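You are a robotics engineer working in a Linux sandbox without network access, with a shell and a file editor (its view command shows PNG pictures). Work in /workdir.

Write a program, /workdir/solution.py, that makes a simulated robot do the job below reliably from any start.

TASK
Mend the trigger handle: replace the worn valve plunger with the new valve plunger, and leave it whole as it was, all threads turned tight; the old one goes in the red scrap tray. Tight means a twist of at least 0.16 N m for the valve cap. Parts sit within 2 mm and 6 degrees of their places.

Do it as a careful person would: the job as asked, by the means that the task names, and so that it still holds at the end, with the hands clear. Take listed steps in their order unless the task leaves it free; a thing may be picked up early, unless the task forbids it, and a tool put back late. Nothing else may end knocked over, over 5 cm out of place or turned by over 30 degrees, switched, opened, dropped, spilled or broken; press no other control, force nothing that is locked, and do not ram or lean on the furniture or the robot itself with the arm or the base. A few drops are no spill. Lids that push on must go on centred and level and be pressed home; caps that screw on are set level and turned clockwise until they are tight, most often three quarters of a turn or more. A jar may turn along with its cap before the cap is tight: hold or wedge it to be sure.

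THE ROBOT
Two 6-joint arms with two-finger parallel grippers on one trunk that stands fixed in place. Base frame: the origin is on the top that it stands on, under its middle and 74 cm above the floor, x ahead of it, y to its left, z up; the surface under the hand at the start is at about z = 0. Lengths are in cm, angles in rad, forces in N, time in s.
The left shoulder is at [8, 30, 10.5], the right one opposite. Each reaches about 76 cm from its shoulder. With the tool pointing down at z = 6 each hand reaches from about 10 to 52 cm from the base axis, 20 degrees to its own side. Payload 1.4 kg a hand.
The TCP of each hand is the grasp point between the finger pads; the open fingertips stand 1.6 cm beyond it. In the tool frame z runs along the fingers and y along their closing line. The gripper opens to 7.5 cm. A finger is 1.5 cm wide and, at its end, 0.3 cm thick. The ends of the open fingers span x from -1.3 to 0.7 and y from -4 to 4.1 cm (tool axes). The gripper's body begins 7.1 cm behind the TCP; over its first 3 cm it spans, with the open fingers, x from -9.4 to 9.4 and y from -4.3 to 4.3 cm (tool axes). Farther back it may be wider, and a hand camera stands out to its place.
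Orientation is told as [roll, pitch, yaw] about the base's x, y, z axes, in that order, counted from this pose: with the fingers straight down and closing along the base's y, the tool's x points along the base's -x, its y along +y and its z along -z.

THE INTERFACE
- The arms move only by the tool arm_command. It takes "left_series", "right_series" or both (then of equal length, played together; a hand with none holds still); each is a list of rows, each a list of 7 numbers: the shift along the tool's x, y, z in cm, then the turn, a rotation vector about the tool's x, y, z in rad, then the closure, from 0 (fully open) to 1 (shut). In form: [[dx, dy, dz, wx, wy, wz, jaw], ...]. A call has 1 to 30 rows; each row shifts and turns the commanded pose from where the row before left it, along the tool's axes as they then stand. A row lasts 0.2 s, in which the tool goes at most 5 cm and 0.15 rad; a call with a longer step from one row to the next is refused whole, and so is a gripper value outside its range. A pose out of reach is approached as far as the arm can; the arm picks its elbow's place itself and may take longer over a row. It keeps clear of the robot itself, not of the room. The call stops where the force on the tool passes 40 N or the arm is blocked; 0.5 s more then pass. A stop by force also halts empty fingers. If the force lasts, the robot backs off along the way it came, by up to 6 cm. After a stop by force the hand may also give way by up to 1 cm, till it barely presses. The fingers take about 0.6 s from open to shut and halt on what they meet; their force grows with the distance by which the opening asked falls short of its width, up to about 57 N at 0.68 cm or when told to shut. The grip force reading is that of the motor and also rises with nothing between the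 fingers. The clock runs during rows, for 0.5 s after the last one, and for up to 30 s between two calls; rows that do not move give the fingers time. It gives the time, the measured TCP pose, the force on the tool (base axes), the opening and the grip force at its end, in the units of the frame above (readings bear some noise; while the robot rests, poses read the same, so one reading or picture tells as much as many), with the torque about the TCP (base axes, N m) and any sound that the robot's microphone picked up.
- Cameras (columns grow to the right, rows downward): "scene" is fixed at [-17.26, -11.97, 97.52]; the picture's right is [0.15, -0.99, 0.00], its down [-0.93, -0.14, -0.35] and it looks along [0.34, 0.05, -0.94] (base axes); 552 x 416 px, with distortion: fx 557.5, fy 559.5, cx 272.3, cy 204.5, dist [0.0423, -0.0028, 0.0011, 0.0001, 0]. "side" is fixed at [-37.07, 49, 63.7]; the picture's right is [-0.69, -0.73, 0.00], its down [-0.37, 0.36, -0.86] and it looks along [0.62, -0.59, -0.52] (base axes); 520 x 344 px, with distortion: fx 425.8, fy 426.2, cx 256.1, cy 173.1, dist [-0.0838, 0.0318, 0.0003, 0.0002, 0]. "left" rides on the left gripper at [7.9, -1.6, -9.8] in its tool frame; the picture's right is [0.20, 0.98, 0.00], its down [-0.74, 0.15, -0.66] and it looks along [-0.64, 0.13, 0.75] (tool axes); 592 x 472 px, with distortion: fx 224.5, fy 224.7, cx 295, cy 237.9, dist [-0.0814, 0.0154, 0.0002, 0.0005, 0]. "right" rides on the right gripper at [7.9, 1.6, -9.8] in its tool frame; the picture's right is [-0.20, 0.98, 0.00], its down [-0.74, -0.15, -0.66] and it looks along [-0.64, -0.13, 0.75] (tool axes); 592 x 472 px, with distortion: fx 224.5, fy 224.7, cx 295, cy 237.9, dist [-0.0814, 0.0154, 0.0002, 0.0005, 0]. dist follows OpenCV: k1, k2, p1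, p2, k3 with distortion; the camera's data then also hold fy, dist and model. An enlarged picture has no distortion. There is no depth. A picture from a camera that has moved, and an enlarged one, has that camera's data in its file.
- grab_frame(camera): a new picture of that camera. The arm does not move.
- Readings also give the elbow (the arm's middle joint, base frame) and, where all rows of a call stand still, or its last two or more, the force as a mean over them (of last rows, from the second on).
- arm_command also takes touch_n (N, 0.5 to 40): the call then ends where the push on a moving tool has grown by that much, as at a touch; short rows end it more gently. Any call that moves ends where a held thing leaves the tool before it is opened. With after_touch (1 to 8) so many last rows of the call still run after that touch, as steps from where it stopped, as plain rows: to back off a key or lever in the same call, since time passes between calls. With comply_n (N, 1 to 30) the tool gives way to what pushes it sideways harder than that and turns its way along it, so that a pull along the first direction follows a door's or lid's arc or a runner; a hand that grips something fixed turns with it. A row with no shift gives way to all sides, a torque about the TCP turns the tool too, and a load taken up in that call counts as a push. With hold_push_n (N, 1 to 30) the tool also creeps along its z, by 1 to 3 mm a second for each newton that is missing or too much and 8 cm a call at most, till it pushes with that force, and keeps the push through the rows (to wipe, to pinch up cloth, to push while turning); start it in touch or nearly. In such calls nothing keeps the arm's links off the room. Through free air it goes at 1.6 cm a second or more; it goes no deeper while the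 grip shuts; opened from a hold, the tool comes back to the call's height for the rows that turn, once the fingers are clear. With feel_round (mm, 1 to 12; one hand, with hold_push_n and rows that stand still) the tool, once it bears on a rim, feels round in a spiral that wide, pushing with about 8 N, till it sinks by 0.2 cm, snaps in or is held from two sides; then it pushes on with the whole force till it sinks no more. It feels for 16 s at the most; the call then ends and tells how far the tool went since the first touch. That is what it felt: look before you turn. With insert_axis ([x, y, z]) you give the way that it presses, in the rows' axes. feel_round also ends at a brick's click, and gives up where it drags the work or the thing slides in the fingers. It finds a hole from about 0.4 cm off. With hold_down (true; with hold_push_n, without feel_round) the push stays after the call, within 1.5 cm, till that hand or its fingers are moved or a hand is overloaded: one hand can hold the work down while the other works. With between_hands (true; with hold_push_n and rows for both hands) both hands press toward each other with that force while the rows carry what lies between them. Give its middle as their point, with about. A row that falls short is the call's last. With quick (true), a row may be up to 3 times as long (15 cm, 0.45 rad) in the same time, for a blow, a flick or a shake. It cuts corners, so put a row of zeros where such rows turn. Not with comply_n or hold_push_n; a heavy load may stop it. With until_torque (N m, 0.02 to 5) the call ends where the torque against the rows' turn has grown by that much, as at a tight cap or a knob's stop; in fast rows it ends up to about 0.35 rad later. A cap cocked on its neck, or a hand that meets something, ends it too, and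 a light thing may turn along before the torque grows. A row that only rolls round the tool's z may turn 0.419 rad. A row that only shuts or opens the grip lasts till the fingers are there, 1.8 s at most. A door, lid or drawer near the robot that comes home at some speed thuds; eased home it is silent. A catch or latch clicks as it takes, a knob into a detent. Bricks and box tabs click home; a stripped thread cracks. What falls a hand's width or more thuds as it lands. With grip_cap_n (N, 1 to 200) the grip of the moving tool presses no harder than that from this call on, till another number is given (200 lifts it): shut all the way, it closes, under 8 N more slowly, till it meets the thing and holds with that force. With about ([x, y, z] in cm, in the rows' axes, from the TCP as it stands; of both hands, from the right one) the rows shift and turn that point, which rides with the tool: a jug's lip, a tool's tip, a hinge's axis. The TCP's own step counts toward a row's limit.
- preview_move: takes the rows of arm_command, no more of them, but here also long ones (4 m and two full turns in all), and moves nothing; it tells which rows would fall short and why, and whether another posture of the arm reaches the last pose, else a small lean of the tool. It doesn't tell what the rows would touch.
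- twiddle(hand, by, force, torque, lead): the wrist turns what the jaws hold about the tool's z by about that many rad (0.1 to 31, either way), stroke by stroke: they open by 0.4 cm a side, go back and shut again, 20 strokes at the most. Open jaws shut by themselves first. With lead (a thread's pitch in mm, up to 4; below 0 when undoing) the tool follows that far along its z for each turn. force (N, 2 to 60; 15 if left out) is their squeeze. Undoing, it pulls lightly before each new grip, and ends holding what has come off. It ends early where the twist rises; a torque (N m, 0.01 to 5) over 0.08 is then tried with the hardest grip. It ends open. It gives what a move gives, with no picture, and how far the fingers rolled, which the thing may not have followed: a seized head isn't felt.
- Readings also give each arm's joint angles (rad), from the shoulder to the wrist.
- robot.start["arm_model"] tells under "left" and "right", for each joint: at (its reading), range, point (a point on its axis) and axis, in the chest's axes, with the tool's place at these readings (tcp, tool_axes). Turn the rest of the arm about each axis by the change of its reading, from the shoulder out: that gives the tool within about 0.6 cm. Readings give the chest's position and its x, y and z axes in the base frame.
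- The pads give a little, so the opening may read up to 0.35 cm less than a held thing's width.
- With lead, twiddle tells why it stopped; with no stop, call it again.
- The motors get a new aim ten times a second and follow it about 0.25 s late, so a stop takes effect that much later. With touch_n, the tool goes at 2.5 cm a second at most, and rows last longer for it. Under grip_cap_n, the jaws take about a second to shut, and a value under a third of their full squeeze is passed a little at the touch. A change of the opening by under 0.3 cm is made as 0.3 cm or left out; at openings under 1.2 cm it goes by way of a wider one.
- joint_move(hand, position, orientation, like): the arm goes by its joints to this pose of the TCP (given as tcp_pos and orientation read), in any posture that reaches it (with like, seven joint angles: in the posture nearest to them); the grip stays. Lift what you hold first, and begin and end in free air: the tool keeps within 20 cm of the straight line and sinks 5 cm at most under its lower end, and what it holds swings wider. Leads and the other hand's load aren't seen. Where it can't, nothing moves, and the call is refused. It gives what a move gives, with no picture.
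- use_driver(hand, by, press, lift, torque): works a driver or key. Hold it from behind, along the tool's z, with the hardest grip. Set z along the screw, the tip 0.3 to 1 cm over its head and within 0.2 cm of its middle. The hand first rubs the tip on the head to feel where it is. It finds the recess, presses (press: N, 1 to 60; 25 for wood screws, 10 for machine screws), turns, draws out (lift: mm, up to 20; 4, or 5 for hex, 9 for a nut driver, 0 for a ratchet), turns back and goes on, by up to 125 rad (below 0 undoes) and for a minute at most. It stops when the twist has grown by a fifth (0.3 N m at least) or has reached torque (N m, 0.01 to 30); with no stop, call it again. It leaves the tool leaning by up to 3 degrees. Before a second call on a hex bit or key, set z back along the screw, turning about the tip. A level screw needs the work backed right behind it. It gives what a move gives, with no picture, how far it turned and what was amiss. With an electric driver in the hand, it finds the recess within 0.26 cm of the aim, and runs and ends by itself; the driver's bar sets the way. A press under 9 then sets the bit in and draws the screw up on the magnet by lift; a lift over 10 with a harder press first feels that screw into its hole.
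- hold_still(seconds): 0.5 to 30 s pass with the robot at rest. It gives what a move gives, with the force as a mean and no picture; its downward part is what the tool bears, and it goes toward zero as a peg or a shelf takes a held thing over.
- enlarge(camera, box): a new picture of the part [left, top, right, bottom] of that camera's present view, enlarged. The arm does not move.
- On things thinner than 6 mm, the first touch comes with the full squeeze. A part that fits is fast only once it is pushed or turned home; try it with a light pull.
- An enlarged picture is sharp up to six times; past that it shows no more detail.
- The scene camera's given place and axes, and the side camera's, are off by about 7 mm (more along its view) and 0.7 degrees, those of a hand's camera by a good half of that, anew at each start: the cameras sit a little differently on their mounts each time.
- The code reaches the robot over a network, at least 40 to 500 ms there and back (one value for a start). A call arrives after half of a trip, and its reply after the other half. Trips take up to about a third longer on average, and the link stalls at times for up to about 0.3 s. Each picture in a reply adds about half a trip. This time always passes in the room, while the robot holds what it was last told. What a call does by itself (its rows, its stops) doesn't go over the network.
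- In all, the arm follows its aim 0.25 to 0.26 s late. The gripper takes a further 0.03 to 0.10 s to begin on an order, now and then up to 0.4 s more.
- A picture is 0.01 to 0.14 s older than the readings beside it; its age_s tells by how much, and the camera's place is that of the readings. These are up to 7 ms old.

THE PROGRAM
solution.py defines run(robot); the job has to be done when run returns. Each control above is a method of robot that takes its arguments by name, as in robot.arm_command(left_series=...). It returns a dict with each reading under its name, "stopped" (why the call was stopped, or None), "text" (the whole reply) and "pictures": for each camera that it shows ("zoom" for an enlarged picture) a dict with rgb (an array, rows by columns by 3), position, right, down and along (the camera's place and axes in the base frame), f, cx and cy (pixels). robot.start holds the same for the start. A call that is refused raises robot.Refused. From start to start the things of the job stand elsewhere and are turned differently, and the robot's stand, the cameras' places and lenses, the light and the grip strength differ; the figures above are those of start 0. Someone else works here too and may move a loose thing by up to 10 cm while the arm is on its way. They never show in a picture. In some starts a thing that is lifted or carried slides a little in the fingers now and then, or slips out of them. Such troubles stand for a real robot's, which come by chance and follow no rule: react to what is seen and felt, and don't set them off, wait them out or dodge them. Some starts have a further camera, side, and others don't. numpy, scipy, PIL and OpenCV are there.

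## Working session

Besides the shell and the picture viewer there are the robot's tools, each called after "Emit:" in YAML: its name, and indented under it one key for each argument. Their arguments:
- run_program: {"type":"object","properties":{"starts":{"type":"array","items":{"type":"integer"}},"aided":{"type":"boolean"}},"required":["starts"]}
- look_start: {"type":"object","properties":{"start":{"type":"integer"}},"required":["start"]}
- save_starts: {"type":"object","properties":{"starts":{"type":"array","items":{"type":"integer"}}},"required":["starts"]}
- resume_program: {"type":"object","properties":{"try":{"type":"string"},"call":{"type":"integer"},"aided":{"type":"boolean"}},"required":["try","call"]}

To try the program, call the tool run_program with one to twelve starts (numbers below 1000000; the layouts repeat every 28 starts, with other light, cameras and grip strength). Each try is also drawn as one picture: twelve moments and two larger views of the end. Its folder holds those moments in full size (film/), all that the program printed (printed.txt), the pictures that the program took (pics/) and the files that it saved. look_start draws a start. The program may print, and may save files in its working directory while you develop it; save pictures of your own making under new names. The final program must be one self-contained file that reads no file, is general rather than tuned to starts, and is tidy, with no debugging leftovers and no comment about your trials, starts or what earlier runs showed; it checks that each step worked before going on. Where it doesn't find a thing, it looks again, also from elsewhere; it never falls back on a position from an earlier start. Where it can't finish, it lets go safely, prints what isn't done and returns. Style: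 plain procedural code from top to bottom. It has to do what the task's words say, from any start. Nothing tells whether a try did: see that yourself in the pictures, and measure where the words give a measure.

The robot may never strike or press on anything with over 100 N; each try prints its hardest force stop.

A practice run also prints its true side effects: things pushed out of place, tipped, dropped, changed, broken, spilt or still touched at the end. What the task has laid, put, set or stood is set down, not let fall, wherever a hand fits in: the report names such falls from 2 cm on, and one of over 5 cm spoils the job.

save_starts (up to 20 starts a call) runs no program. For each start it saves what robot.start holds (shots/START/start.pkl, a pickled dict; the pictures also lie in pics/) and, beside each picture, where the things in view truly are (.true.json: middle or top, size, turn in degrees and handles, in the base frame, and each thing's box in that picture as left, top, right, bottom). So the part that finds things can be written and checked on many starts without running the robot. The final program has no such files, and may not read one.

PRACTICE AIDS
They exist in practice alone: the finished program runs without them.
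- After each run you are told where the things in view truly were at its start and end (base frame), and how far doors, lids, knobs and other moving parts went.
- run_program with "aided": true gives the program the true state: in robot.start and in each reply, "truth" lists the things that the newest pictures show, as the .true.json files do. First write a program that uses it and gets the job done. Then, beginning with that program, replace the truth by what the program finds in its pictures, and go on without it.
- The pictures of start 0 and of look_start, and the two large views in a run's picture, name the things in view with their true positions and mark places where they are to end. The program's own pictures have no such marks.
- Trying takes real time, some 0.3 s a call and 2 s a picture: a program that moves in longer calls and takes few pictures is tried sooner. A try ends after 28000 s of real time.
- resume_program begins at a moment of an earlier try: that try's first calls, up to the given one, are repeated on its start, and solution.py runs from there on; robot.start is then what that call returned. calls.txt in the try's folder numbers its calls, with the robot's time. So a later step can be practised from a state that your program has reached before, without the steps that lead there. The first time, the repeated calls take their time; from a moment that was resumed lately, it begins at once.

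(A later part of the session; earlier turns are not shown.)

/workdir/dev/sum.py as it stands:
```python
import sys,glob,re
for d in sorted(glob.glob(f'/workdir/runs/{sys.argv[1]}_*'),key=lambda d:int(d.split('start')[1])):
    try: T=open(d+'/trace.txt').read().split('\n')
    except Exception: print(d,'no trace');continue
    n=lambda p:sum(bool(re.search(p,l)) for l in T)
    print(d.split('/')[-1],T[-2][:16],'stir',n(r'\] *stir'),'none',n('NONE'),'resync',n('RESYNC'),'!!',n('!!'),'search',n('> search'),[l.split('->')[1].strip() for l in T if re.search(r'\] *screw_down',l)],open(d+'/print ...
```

Emit:
run_program:
  starts: [124,359,703,852,873,910,926,968,1006,1045]
  aided: false

```text
start 124: the program ran to its end; ended at 786 s after 481 calls; force stops 0; side effects: none; picture: runs/032_start124/film.png
truly, at the start (base frame, cm): new valve plunger middle [8.0, -12.4, 2.3], turned 45.0 degrees; valve cap middle [39.2, -24.4, 7.6], turned 135.0 degrees; red scrap tray top [67.5, -37.4, 0.4], turned 108.0 degrees; leaflet middle [30.1, -47.6, 13.3], turned 122.0 degrees; spares board middle [24.4, -6.0, 0.8], turned 135.0 degrees; red scrap tray middle [67.5, -37.4, 1.5], turned 108.0 degrees
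truly, at the end (base frame, cm): new valve plunger middle [39.3, -24.4, 6.3], turned -95.0 degrees; valve spring middle [39.2, -24.4, 7.5], turned 165.0 degrees; valve cap middle [39.2, -24.4, 7.6], turned 148.0 degrees; worn valve plunger middle [63.5, -34.2, 1.1], turned 61.0 degrees; red scrap tray top [67.5, -37.4, 0.4], turned 108.0 degrees; leaflet middle [31.1, -48.7, 13.3], turned 122.0 degrees; spares board middle [24.4, -6.0, 0.8], turned 135.0 degrees; red scrap tray middle [67.5, -37.4, 1.5], turned 108.0 degrees

start 359: the program ran to its end; ended at 553 s after 327 calls; force stops 0; side effects: none; picture: runs/032_start359/film.png
truly, at the start (base frame, cm): new valve plunger middle [21.0, 1.4, 2.3], turned -43.0 degrees; valve cap middle [14.5, 20.0, 7.6], turned -90.0 degrees; red scrap tray top [7.1, 52.2, 0.4], turned -128.0 degrees; plain trigger housing middle [46.9, -30.9, 2.3], turned -91.0 degrees; returns bench stock tray middle [50.0, -31.0, 2.3], turned -89.0 degrees; plain trigger housing middle [53.1, -30.8, 2.3], turned -86.0 degrees; leaflet middle [46.0, 8.2, 13.3], turned -82.0 degrees; red scrap tray middle [7.1, 52.2, 1.5], turned -128.0 degrees; spares board middle [12.0, -3.5, 0.8], turned -90.0 degrees
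truly, at the end (base frame, cm): new valve plunger middle [14.5, 20.0, 6.3], turned -21.0 degrees; valve spring middle [14.5, 20.0, 7.5], turned -91.0 degrees; valve cap middle [14.5, 20.0, 7.6], turned -43.0 degrees; worn valve plunger middle [7.0, 52.5, 2.7], turned 41.0 degrees; red scrap tray top [7.1, 52.2, 0.4], turned -128.0 degrees; plain trigger housing middle [46.9, -30.9, 2.3], turned -91.0 degrees; returns bench stock tray middle [50.0, -31.0, 2.3], turned -89.0 degrees; plain trigger housing middle [53.1, -30.8, 2.3], turned -86.0 degrees; spares board middle [12.0, -3.5, 0.8], turned -90.0 degrees; leaflet middle [46.0, 8.2, 13.3], turned -82.0 degrees; red scrap tray middle [7.1, 52.2, 1.5], turned -128.0 degrees

start 703: the program ran to its end; ended at 629 s after 309 calls; force stops 0; side effects: none; picture: runs/032_start703/film.png
truly, at the start (base frame, cm): new valve plunger middle [21.2, 13.1, 2.3], turned 76.0 degrees; valve cap middle [14.5, 20.0, 7.6], turned -90.0 degrees; red scrap tray top [13.1, 49.6, 0.4], turned -93.0 degrees; plain trigger housing middle [46.9, -30.9, 2.3], turned -91.0 degrees; leaflet middle [39.3, 29.5, 13.3], turned -97.0 degrees; returns bench stock tray middle [50.0, -31.0, 2.3], turned -89.0 degrees; plain trigger housing middle [53.1, -30.8, 2.3], turned -86.0 degrees; red scrap tray middle [13.1, 49.6, 1.5], turned -93.0 degrees; spares board middle [12.0, -3.5, 0.8], turned -90.0 degrees
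truly, at the end (base frame, cm): new valve plunger middle [14.5, 20.0, 6.3], turned 107.0 degrees; valve spring middle [14.4, 20.0, 7.5], turned -95.0 degrees; valve cap middle [14.5, 20.0, 7.6], turned -46.0 degrees; worn valve plunger middle [13.2, 49.7, 2.7], turned 20.0 degrees; red scrap tray top [13.1, 49.6, 0.4], turned -93.0 degrees; plain trigger housing middle [46.9, -30.9, 2.3], turned -91.0 degrees; returns bench stock tray middle [50.0, -31.0, 2.3], turned -89.0 degrees; plain trigger housing middle [53.1, -30.8, 2.3], turned -86.0 degrees; leaflet middle [39.3, 29.5, 13.3], turned -97.0 degrees; spares board middle [12.0, -3.5, 0.8], turned -90.0 degrees; red scrap tray middle [13.1, 49.6, 1.5], turned -93.0 degrees

start 852: the program ran to its end; ended at 504 s after 275 calls; force stops 0; side effects: none; picture: runs/032_start852/film.png
truly, at the start (base frame, cm): new valve plunger middle [8.0, -12.4, 2.3], turned 45.0 degrees; valve cap middle [39.2, -24.4, 7.6], turned 135.0 degrees; red scrap tray top [67.5, -37.4, 0.4], turned 108.0 degrees; leaflet middle [30.1, -47.6, 13.3], turned 122.0 degrees; spares board middle [24.4, -6.0, 0.8], turned 135.0 degrees; red scrap tray middle [67.5, -37.4, 1.5], turned 108.0 degrees
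truly, at the end (base frame, cm): new valve plunger middle [8.0, -12.4, 2.3], turned 45.0 degrees; valve spring middle [13.6, -4.9, 1.3], turned -133.0 degrees; valve cap middle [21.9, -16.3, 1.6], turned 103.0 degrees; worn valve plunger middle [39.2, -24.4, 6.3], turned 135.0 degrees; red scrap tray top [67.5, -37.4, 0.4], turned 108.0 degrees; leaflet middle [30.1, -47.6, 13.3], turned 122.0 degrees; spares board middle [24.4, -6.0, 0.8], turned 135.0 degrees; red scrap tray middle [67.5, -37.4, 1.5], turned 108.0 degrees
Stopped: the worn plunger was not found. Not done: put the worn plunger in the scrap tray; put the new plunger in; put the spring back; screw the cap on tight.

start 873: the program ran to its end; ended at 736 s after 434 calls; force stops 0; side effects: none; picture: runs/032_start873/film.png
truly, at the start (base frame, cm): new valve plunger middle [6.5, 3.6, 2.3], turned 17.0 degrees; valve cap middle [14.5, 20.0, 7.6], turned -90.0 degrees; red scrap tray top [9.2, 50.2, 0.4], turned -125.0 degrees; plain trigger housing middle [46.9, -30.9, 2.3], turned -91.0 degrees; leaflet middle [39.4, 33.0, 13.3], turned -75.0 degrees; returns bench stock tray middle [50.0, -31.0, 2.3], turned -89.0 degrees; plain trigger housing middle [53.1, -30.8, 2.3], turned -86.0 degrees; spares board middle [12.0, -3.5, 0.8], turned -90.0 degrees; red scrap tray middle [9.2, 50.2, 1.5], turned -125.0 degrees
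truly, at the end (base frame, cm): new valve plunger middle [14.5, 20.0, 6.3], turned -111.0 degrees; valve spring middle [14.4, 20.0, 7.5], turned -94.0 degrees; valve cap middle [14.5, 20.0, 7.6], turned -36.0 degrees; worn valve plunger middle [8.2, 51.1, 2.7], turned 32.0 degrees; red scrap tray top [9.2, 50.2, 0.4], turned -125.0 degrees; plain trigger housing middle [46.9, -30.9, 2.3], turned -91.0 degrees; returns bench stock tray middle [50.0, -31.0, 2.3], turned -89.0 degrees; plain trigger housing middle [53.1, -30.8, 2.3], turned -86.0 degrees; spares board middle [12.0, -3.5, 0.8], turned -90.0 degrees; leaflet middle [39.4, 33.0, 13.3], turned -75.0 degrees; red scrap tray middle [9.2, 50.2, 1.5], turned -125.0 degrees

start 910: the program ran to its end; ended at 654 s after 328 calls; force stops 0; side effects: none; picture: runs/032_start910/film.png
truly, at the start (base frame, cm): new valve plunger middle [19.2, 15.5, 2.3], turned 128.0 degrees; valve cap middle [14.5, 20.0, 7.6], turned -90.0 degrees; red scrap tray top [10.6, 48.9, 0.4], turned -61.0 degrees; plain trigger housing middle [46.9, -30.9, 2.3], turned -91.0 degrees; returns bench stock tray middle [50.0, -31.0, 2.3], turned -89.0 degrees; plain trigger housing middle [53.1, -30.8, 2.3], turned -86.0 degrees; leaflet middle [46.1, 21.7, 13.3], turned -73.0 degrees; red scrap tray middle [10.6, 48.9, 1.5], turned -61.0 degrees; spares board middle [12.0, -3.5, 0.8], turned -90.0 degrees
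truly, at the end (base frame, cm): new valve plunger middle [14.5, 20.0, 6.3], turned 86.0 degrees; valve spring middle [14.5, 20.0, 7.5], turned -90.0 degrees; valve cap middle [14.5, 20.0, 7.6], turned -44.0 degrees; plain trigger housing middle [46.9, -30.9, 2.3], turned -91.0 degrees; returns bench stock tray middle [50.0, -31.0, 2.3], turned -89.0 degrees; plain trigger housing middle [53.1, -30.8, 2.3], turned -86.0 degrees; spares board middle [12.0, -3.5, 0.8], turned -90.0 degrees; leaflet middle [46.1, 21.7, 13.3], turned -73.0 degrees; red scrap tray middle [10.6, 48.9, 1.5], turned -61.0 degrees
Picking up again: the new plunger slipped out of the fingers.

start 926: the program ran to its end; ended at 572 s after 308 calls; force stops 0; side effects: none; picture: runs/032_start926/film.png
truly, at the start (base frame, cm): new valve plunger middle [15.2, 3.3, 2.3], turned -116.0 degrees; valve cap middle [14.5, 20.0, 7.6], turned -90.0 degrees; red scrap tray top [16.5, 47.9, 0.4], turned -104.0 degrees; plain trigger housing middle [46.9, -30.9, 2.3], turned -91.0 degrees; red scrap tray middle [16.5, 47.9, 1.5], turned -104.0 degrees; returns bench stock tray middle [50.0, -31.0, 2.3], turned -89.0 degrees; plain trigger housing middle [53.1, -30.8, 2.3], turned -86.0 degrees; leaflet middle [36.5, 27.2, 13.3], turned -85.0 degrees; spares board middle [12.0, -3.5, 0.8], turned -90.0 degrees
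truly, at the end (base frame, cm): new valve plunger middle [14.5, 20.0, 6.3], turned -82.0 degrees; valve spring middle [14.4, 20.0, 7.5], turned -88.0 degrees; valve cap middle [14.5, 20.0, 7.6], turned -65.0 degrees; worn valve plunger middle [16.9, 48.0, 2.7], turned 6.0 degrees; red scrap tray top [16.5, 47.9, 0.4], turned -104.0 degrees; plain trigger housing middle [46.9, -30.9, 2.3], turned -91.0 degrees; returns bench stock tray middle [50.0, -31.0, 2.3], turned -89.0 degrees; plain trigger housing middle [53.1, -30.8, 2.3], turned -86.0 degrees; leaflet middle [36.5, 27.2, 13.3], turned -85.0 degrees; spares board middle [12.0, -3.5, 0.8], turned -90.0 degrees; red scrap tray middle [16.5, 47.9, 1.5], turned -104.0 degrees

start 968: the program ran to its end; ended at 571 s after 315 calls; force stops 0; side effects: none; picture: runs/032_start968/film.png
truly, at the start (base frame, cm): new valve plunger middle [11.8, -18.4, 2.3], turned -46.0 degrees; valve cap middle [39.2, -24.4, 7.6], turned 135.0 degrees; red scrap tray top [60.5, -32.8, 0.4], turned 129.0 degrees; leaflet middle [30.6, -49.6, 13.3], turned 128.0 degrees; red scrap tray middle [60.5, -32.8, 1.5], turned 129.0 degrees; spares board middle [24.4, -6.0, 0.8], turned 135.0 degrees
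truly, at the end (base frame, cm): new valve plunger middle [39.2, -24.4, 6.3], turned 39.0 degrees; valve spring middle [39.3, -24.4, 7.5], turned 135.0 degrees; valve cap middle [39.2, -24.4, 7.6], turned -122.0 degrees; worn valve plunger middle [58.4, -31.4, 1.1], turned 41.0 degrees; red scrap tray top [60.5, -32.8, 0.4], turned 129.0 degrees; leaflet middle [30.6, -49.6, 13.3], turned 128.0 degrees; red scrap tray middle [60.5, -32.8, 1.5], turned 129.0 degrees; spares board middle [24.4, -6.0, 0.8], turned 135.0 degrees

start 1006: the program ran to its end; ended at 590 s after 316 calls; force stops 0; side effects: none; picture: runs/032_start1006/film.png
truly, at the start (base frame, cm): new valve plunger middle [10.3, -15.0, 2.3], turned -49.0 degrees; valve cap middle [14.5, 20.0, 7.6], turned -90.0 degrees; red scrap tray top [21.9, 51.1, 0.4], turned -111.0 degrees; plain trigger housing middle [46.9, -30.9, 2.3], turned -91.0 degrees; returns bench stock tray middle [50.0, -31.0, 2.3], turned -89.0 degrees; plain trigger housing middle [53.1, -30.8, 2.3], turned -86.0 degrees; red scrap tray middle [21.9, 51.1, 1.5], turned -111.0 degrees; leaflet middle [36.4, 8.6, 13.3], turned -92.0 degrees; spares board middle [12.0, -3.5, 0.8], turned -90.0 degrees
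truly, at the end (base frame, cm): new valve plunger middle [14.5, 20.0, 6.3], turned 90.0 degrees; valve spring middle [14.5, 20.0, 7.5], turned -74.0 degrees; valve cap middle [14.5, 20.0, 7.6], turned -51.0 degrees; worn valve plunger middle [21.2, 50.4, 2.7], turned 0.0 degrees; red scrap tray top [21.9, 51.1, 0.4], turned -111.0 degrees; plain trigger housing middle [46.9, -30.9, 2.3], turned -91.0 degrees; returns bench stock tray middle [50.0, -31.0, 2.3], turned -89.0 degrees; plain trigger housing middle [53.1, -30.8, 2.3], turned -86.0 degrees; leaflet middle [36.4, 8.6, 13.3], turned -92.0 degrees; spares board middle [12.0, -3.5, 0.8], turned -90.0 degrees; red scrap tray middle [21.9, 51.1, 1.5], turned -111.0 degrees

start 1045: the program ran to its end; ended at 587 s after 311 calls; force stops 0; side effects: none; picture: runs/032_start1045/film.png
truly, at the start (base frame, cm): new valve plunger middle [6.0, -12.6, 2.3], turned 30.0 degrees; valve cap middle [14.5, -20.0, 7.6], turned -90.0 degrees; red scrap tray top [22.6, 8.2, 0.4], turned -120.0 degrees; spares board middle [12.0, -43.5, 0.8], turned -90.0 degrees; leaflet middle [35.3, -28.4, 13.3], turned -71.0 degrees; red scrap tray middle [22.6, 8.2, 1.5], turned -120.0 degrees; plain trigger housing middle [46.9, -70.9, 2.3], turned -91.0 degrees; returns bench stock tray middle [50.0, -71.0, 2.3], turned -89.0 degrees; plain trigger housing middle [53.1, -70.8, 2.3], turned -86.0 degrees
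truly, at the end (base frame, cm): new valve plunger middle [14.5, -20.0, 6.2], turned 36.0 degrees; valve spring middle [14.5, -20.0, 7.5], turned -90.0 degrees; valve cap middle [14.5, -20.0, 7.6], turned -44.0 degrees; worn valve plunger middle [25.5, 8.9, 1.1], turned -75.0 degrees; red scrap tray top [22.6, 8.2, 0.4], turned -120.0 degrees; leaflet middle [35.3, -28.4, 13.3], turned -71.0 degrees; spares board middle [12.0, -43.5, 0.8], turned -90.0 degrees; red scrap tray middle [22.6, 8.2, 1.5], turned -120.0 degrees
```

```bash
cd /workdir && python dev/sum.py 032; sed -n '/> take_from_valve worn/,$p' runs/032_start852/trace.txt | cut -c1-190 | head -24; grep "cal " runs/032_start852/trace.txt;  grep -B1 -A12 "> take_from_valve spring" runs/032_start852/trace.txt | cut -c1-190
```

```text
032_start124 [786s c481] END stir 1 none 0 resync 0 !! 0 search 1 ['True'] 
032_start359 [553s c327] END stir 0 none 0 resync 0 !! 0 search 1 ['True'] 
032_start703 [629s c309] END stir 0 none 0 resync 0 !! 0 search 1 ['True'] 
032_start852 [504s c275] END stir 0 none 16 resync 0 !! 0 search 2 [] Stopped: the worn plunger was not found. Not done: put the worn plunger in the scrap tray; put the new plunger in; put the spring back; screw the cap on tight.
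032_start873 [736s c434] END stir 0 none 40 resync 17 !! 0 search 3 ['True'] 
032_start910 [654s c328] END stir 0 none 0 resync 0 !! 0 search 2 ['True'] Picking up again: the new plunger slipped out of the fingers.
032_start926 [572s c308] END stir 0 none 0 resync 0 !! 0 search 1 ['True'] 
032_start968 [571s c315] END stir 1 none 0 resync 0 !! 0 search 1 ['True'] 
032_start1006 [590s c316] END stir 1 none 0 resync 0 !! 0 search 1 ['True'] 
032_start1045 [587s c311] END stir 0 none 4 resync 0 !! 0 search 1 ['True'] 
[334s c195] > take_from_valve worn plunger
[343s c197]  travel  -> True tcp [ 38.63 -24.13  12.43] tilt[32.  -0.8] slack [ -6  12 -25  17  15  13] gap 3.03
[352s c204]  settle  -> 0.05 tcp [ 38.65 -24.36   8.63] tilt[32.3 -1.2] slack [ -5 -10  -5 -11  13   1] gap 3.03
[358s c207]  close_on worn plunger 3.85 -> False tcp [ 38.57 -24.46  12.39] tilt[32.  -1.3] slack [  3 -19 -22  13  11   3] gap 2.98
[359s c208]  travel  -> True tcp [ 38.61 -24.43  12.45] tilt[32.1 -1.1] slack [  1 -19 -23 -15   2  -1] gap 2.98
[364s c212]  settle  -> 0.04 tcp [ 38.64 -24.34   8.7 ] tilt[32.3 -1.2] slack [ -2 -18  15  -1  10   2] gap 2.98
[370s c215]  close_on worn plunger 3.85 -> False tcp [ 38.6  -24.41  12.33] tilt[32.1 -1.3] slack [  1 -21 -22  16   6   3] gap 2.97
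[370s c215] take_from_valve worn plunger -> False 
[370s c215] > find worn plunger
[370s c218]  > search worn plunger
[374s c219]    travel  -> True tcp [ 35.52 -22.09  14.98] tilt[16.2  4.4] slack [ 11  17 -22  13 -11 -14] gap 2.97
[374s c219]   lookout [ 35.51 -21.75   0.  ] 15 -> True 
[377s c221]    travel  -> True tcp [ 40.47 -29.56  14.89] tilt[16.8 -0.3] slack [ -5  19 -28  14 -16  20] gap 2.97
[377s c221]   lookout [ 50.6  -29.49   0.  ] 15 -> True 
[380s c224]    travel  -> True tcp [ 35.53 -37.1   14.93] tilt[16.3 -4.6] slack [ -7 -18  15 -14 -14  17] gap 2.97
[380s c224]   lookout [ 35.51 -37.22   0.  ] 15 -> True 
[389s c226]    travel  -> True tcp [ 46.5  -10.73  14.91] tilt[8.1 4.1] slack [ -1  16 -26  32  13 -17] gap 2.97
[389s c226]   lookout [ 46.11 -10.59   0.  ] 15 -> True 
[392s c229]    travel  -> True tcp [28.69 -5.9  10.59] tilt[-0.2  0.2] slack [  3 -20   3  -9  -9  18] gap 2.97
[392s c229]   lookout [28.76 -5.99  0.  ] 11 0 -> True 
[392s c230]     fit worn plunger NONE 
[392s c230]    stands worn plunger -> False 
[392s c232]    fit worn plunger NONE 
[392s c232]    fallen worn plunger NOT 
[27s c14] cal right [ 0.  -0.4  0.2  6.2  1.  -2. ] H [ 39.22 -24.39   2.35] 
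[284s c167] park cap -> True 
[284s c167] > take_from_valve spring
[291s c169]  travel  -> True tcp [ 38.8  -24.23  11.75] tilt[32.3 -1. ] slack [ -5 -20 -25 -10  11  16] gap 3.49
[299s c176]  settle  -> 0.09 tcp [ 38.69 -24.4    9.  ] tilt[32.4 -1.2] slack [ -4   3 -12 -20   8   1] gap 3.49
[304s c178]  close_on spring 3.00 -> True tcp [ 38.94 -24.42  12.05] tilt[32.7 -1.1] slack [  2 -20 -22  13   8   4] gap 1.33 foot [ 39.3  -24.44   9.18] tilt[0. 0.]
[304s c179]  fit spring share 0.35 n 91 at [ 39.63 -24.48   9.34] tilt[0.2 0.9] d [ 0.33 -0.04  0.16] 
[304s c180]  fit spring share 0.37 n 91 at [ 39.55 -24.46   9.4 ] tilt[0.3 0.8] d [ 0.25 -0.02  0.22] 
[310s c181] take_from_valve spring -> True 
[310s c181] > park spring
[315s c182]  travel  -> True tcp [14.2  -4.1   8.38] tilt[ 0.8 32.9] slack [  1 -23  22 -16 -18 -19] gap 1.33 foot [14.22 -3.73  5.51] tilt[-0.4 -0.2]
[315s c183]  crowded [14. -4.  0.] -> False 
[315s c184]  fit spring share 0.50 n 127 at [14.34 -3.03  5.48] tilt[-1.  -0.5] d [ 0.12  0.7  -0.03] 
[315s c185]  fit spring share 0.52 n 135 at [14.35 -3.02  5.48] tilt[-1.1 -0.5] d [ 0.12  0.71 -0.03] 
[325s c188]  settle 0.15 2 -> 0.22 tcp [13.86 -5.13  3.52] tilt[-0.7 32.3] slack [  1  16 -27  18   9   0] gap 1.33 foot [13.93 -4.08  0.6 ] tilt[-0.1  0.2]
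```

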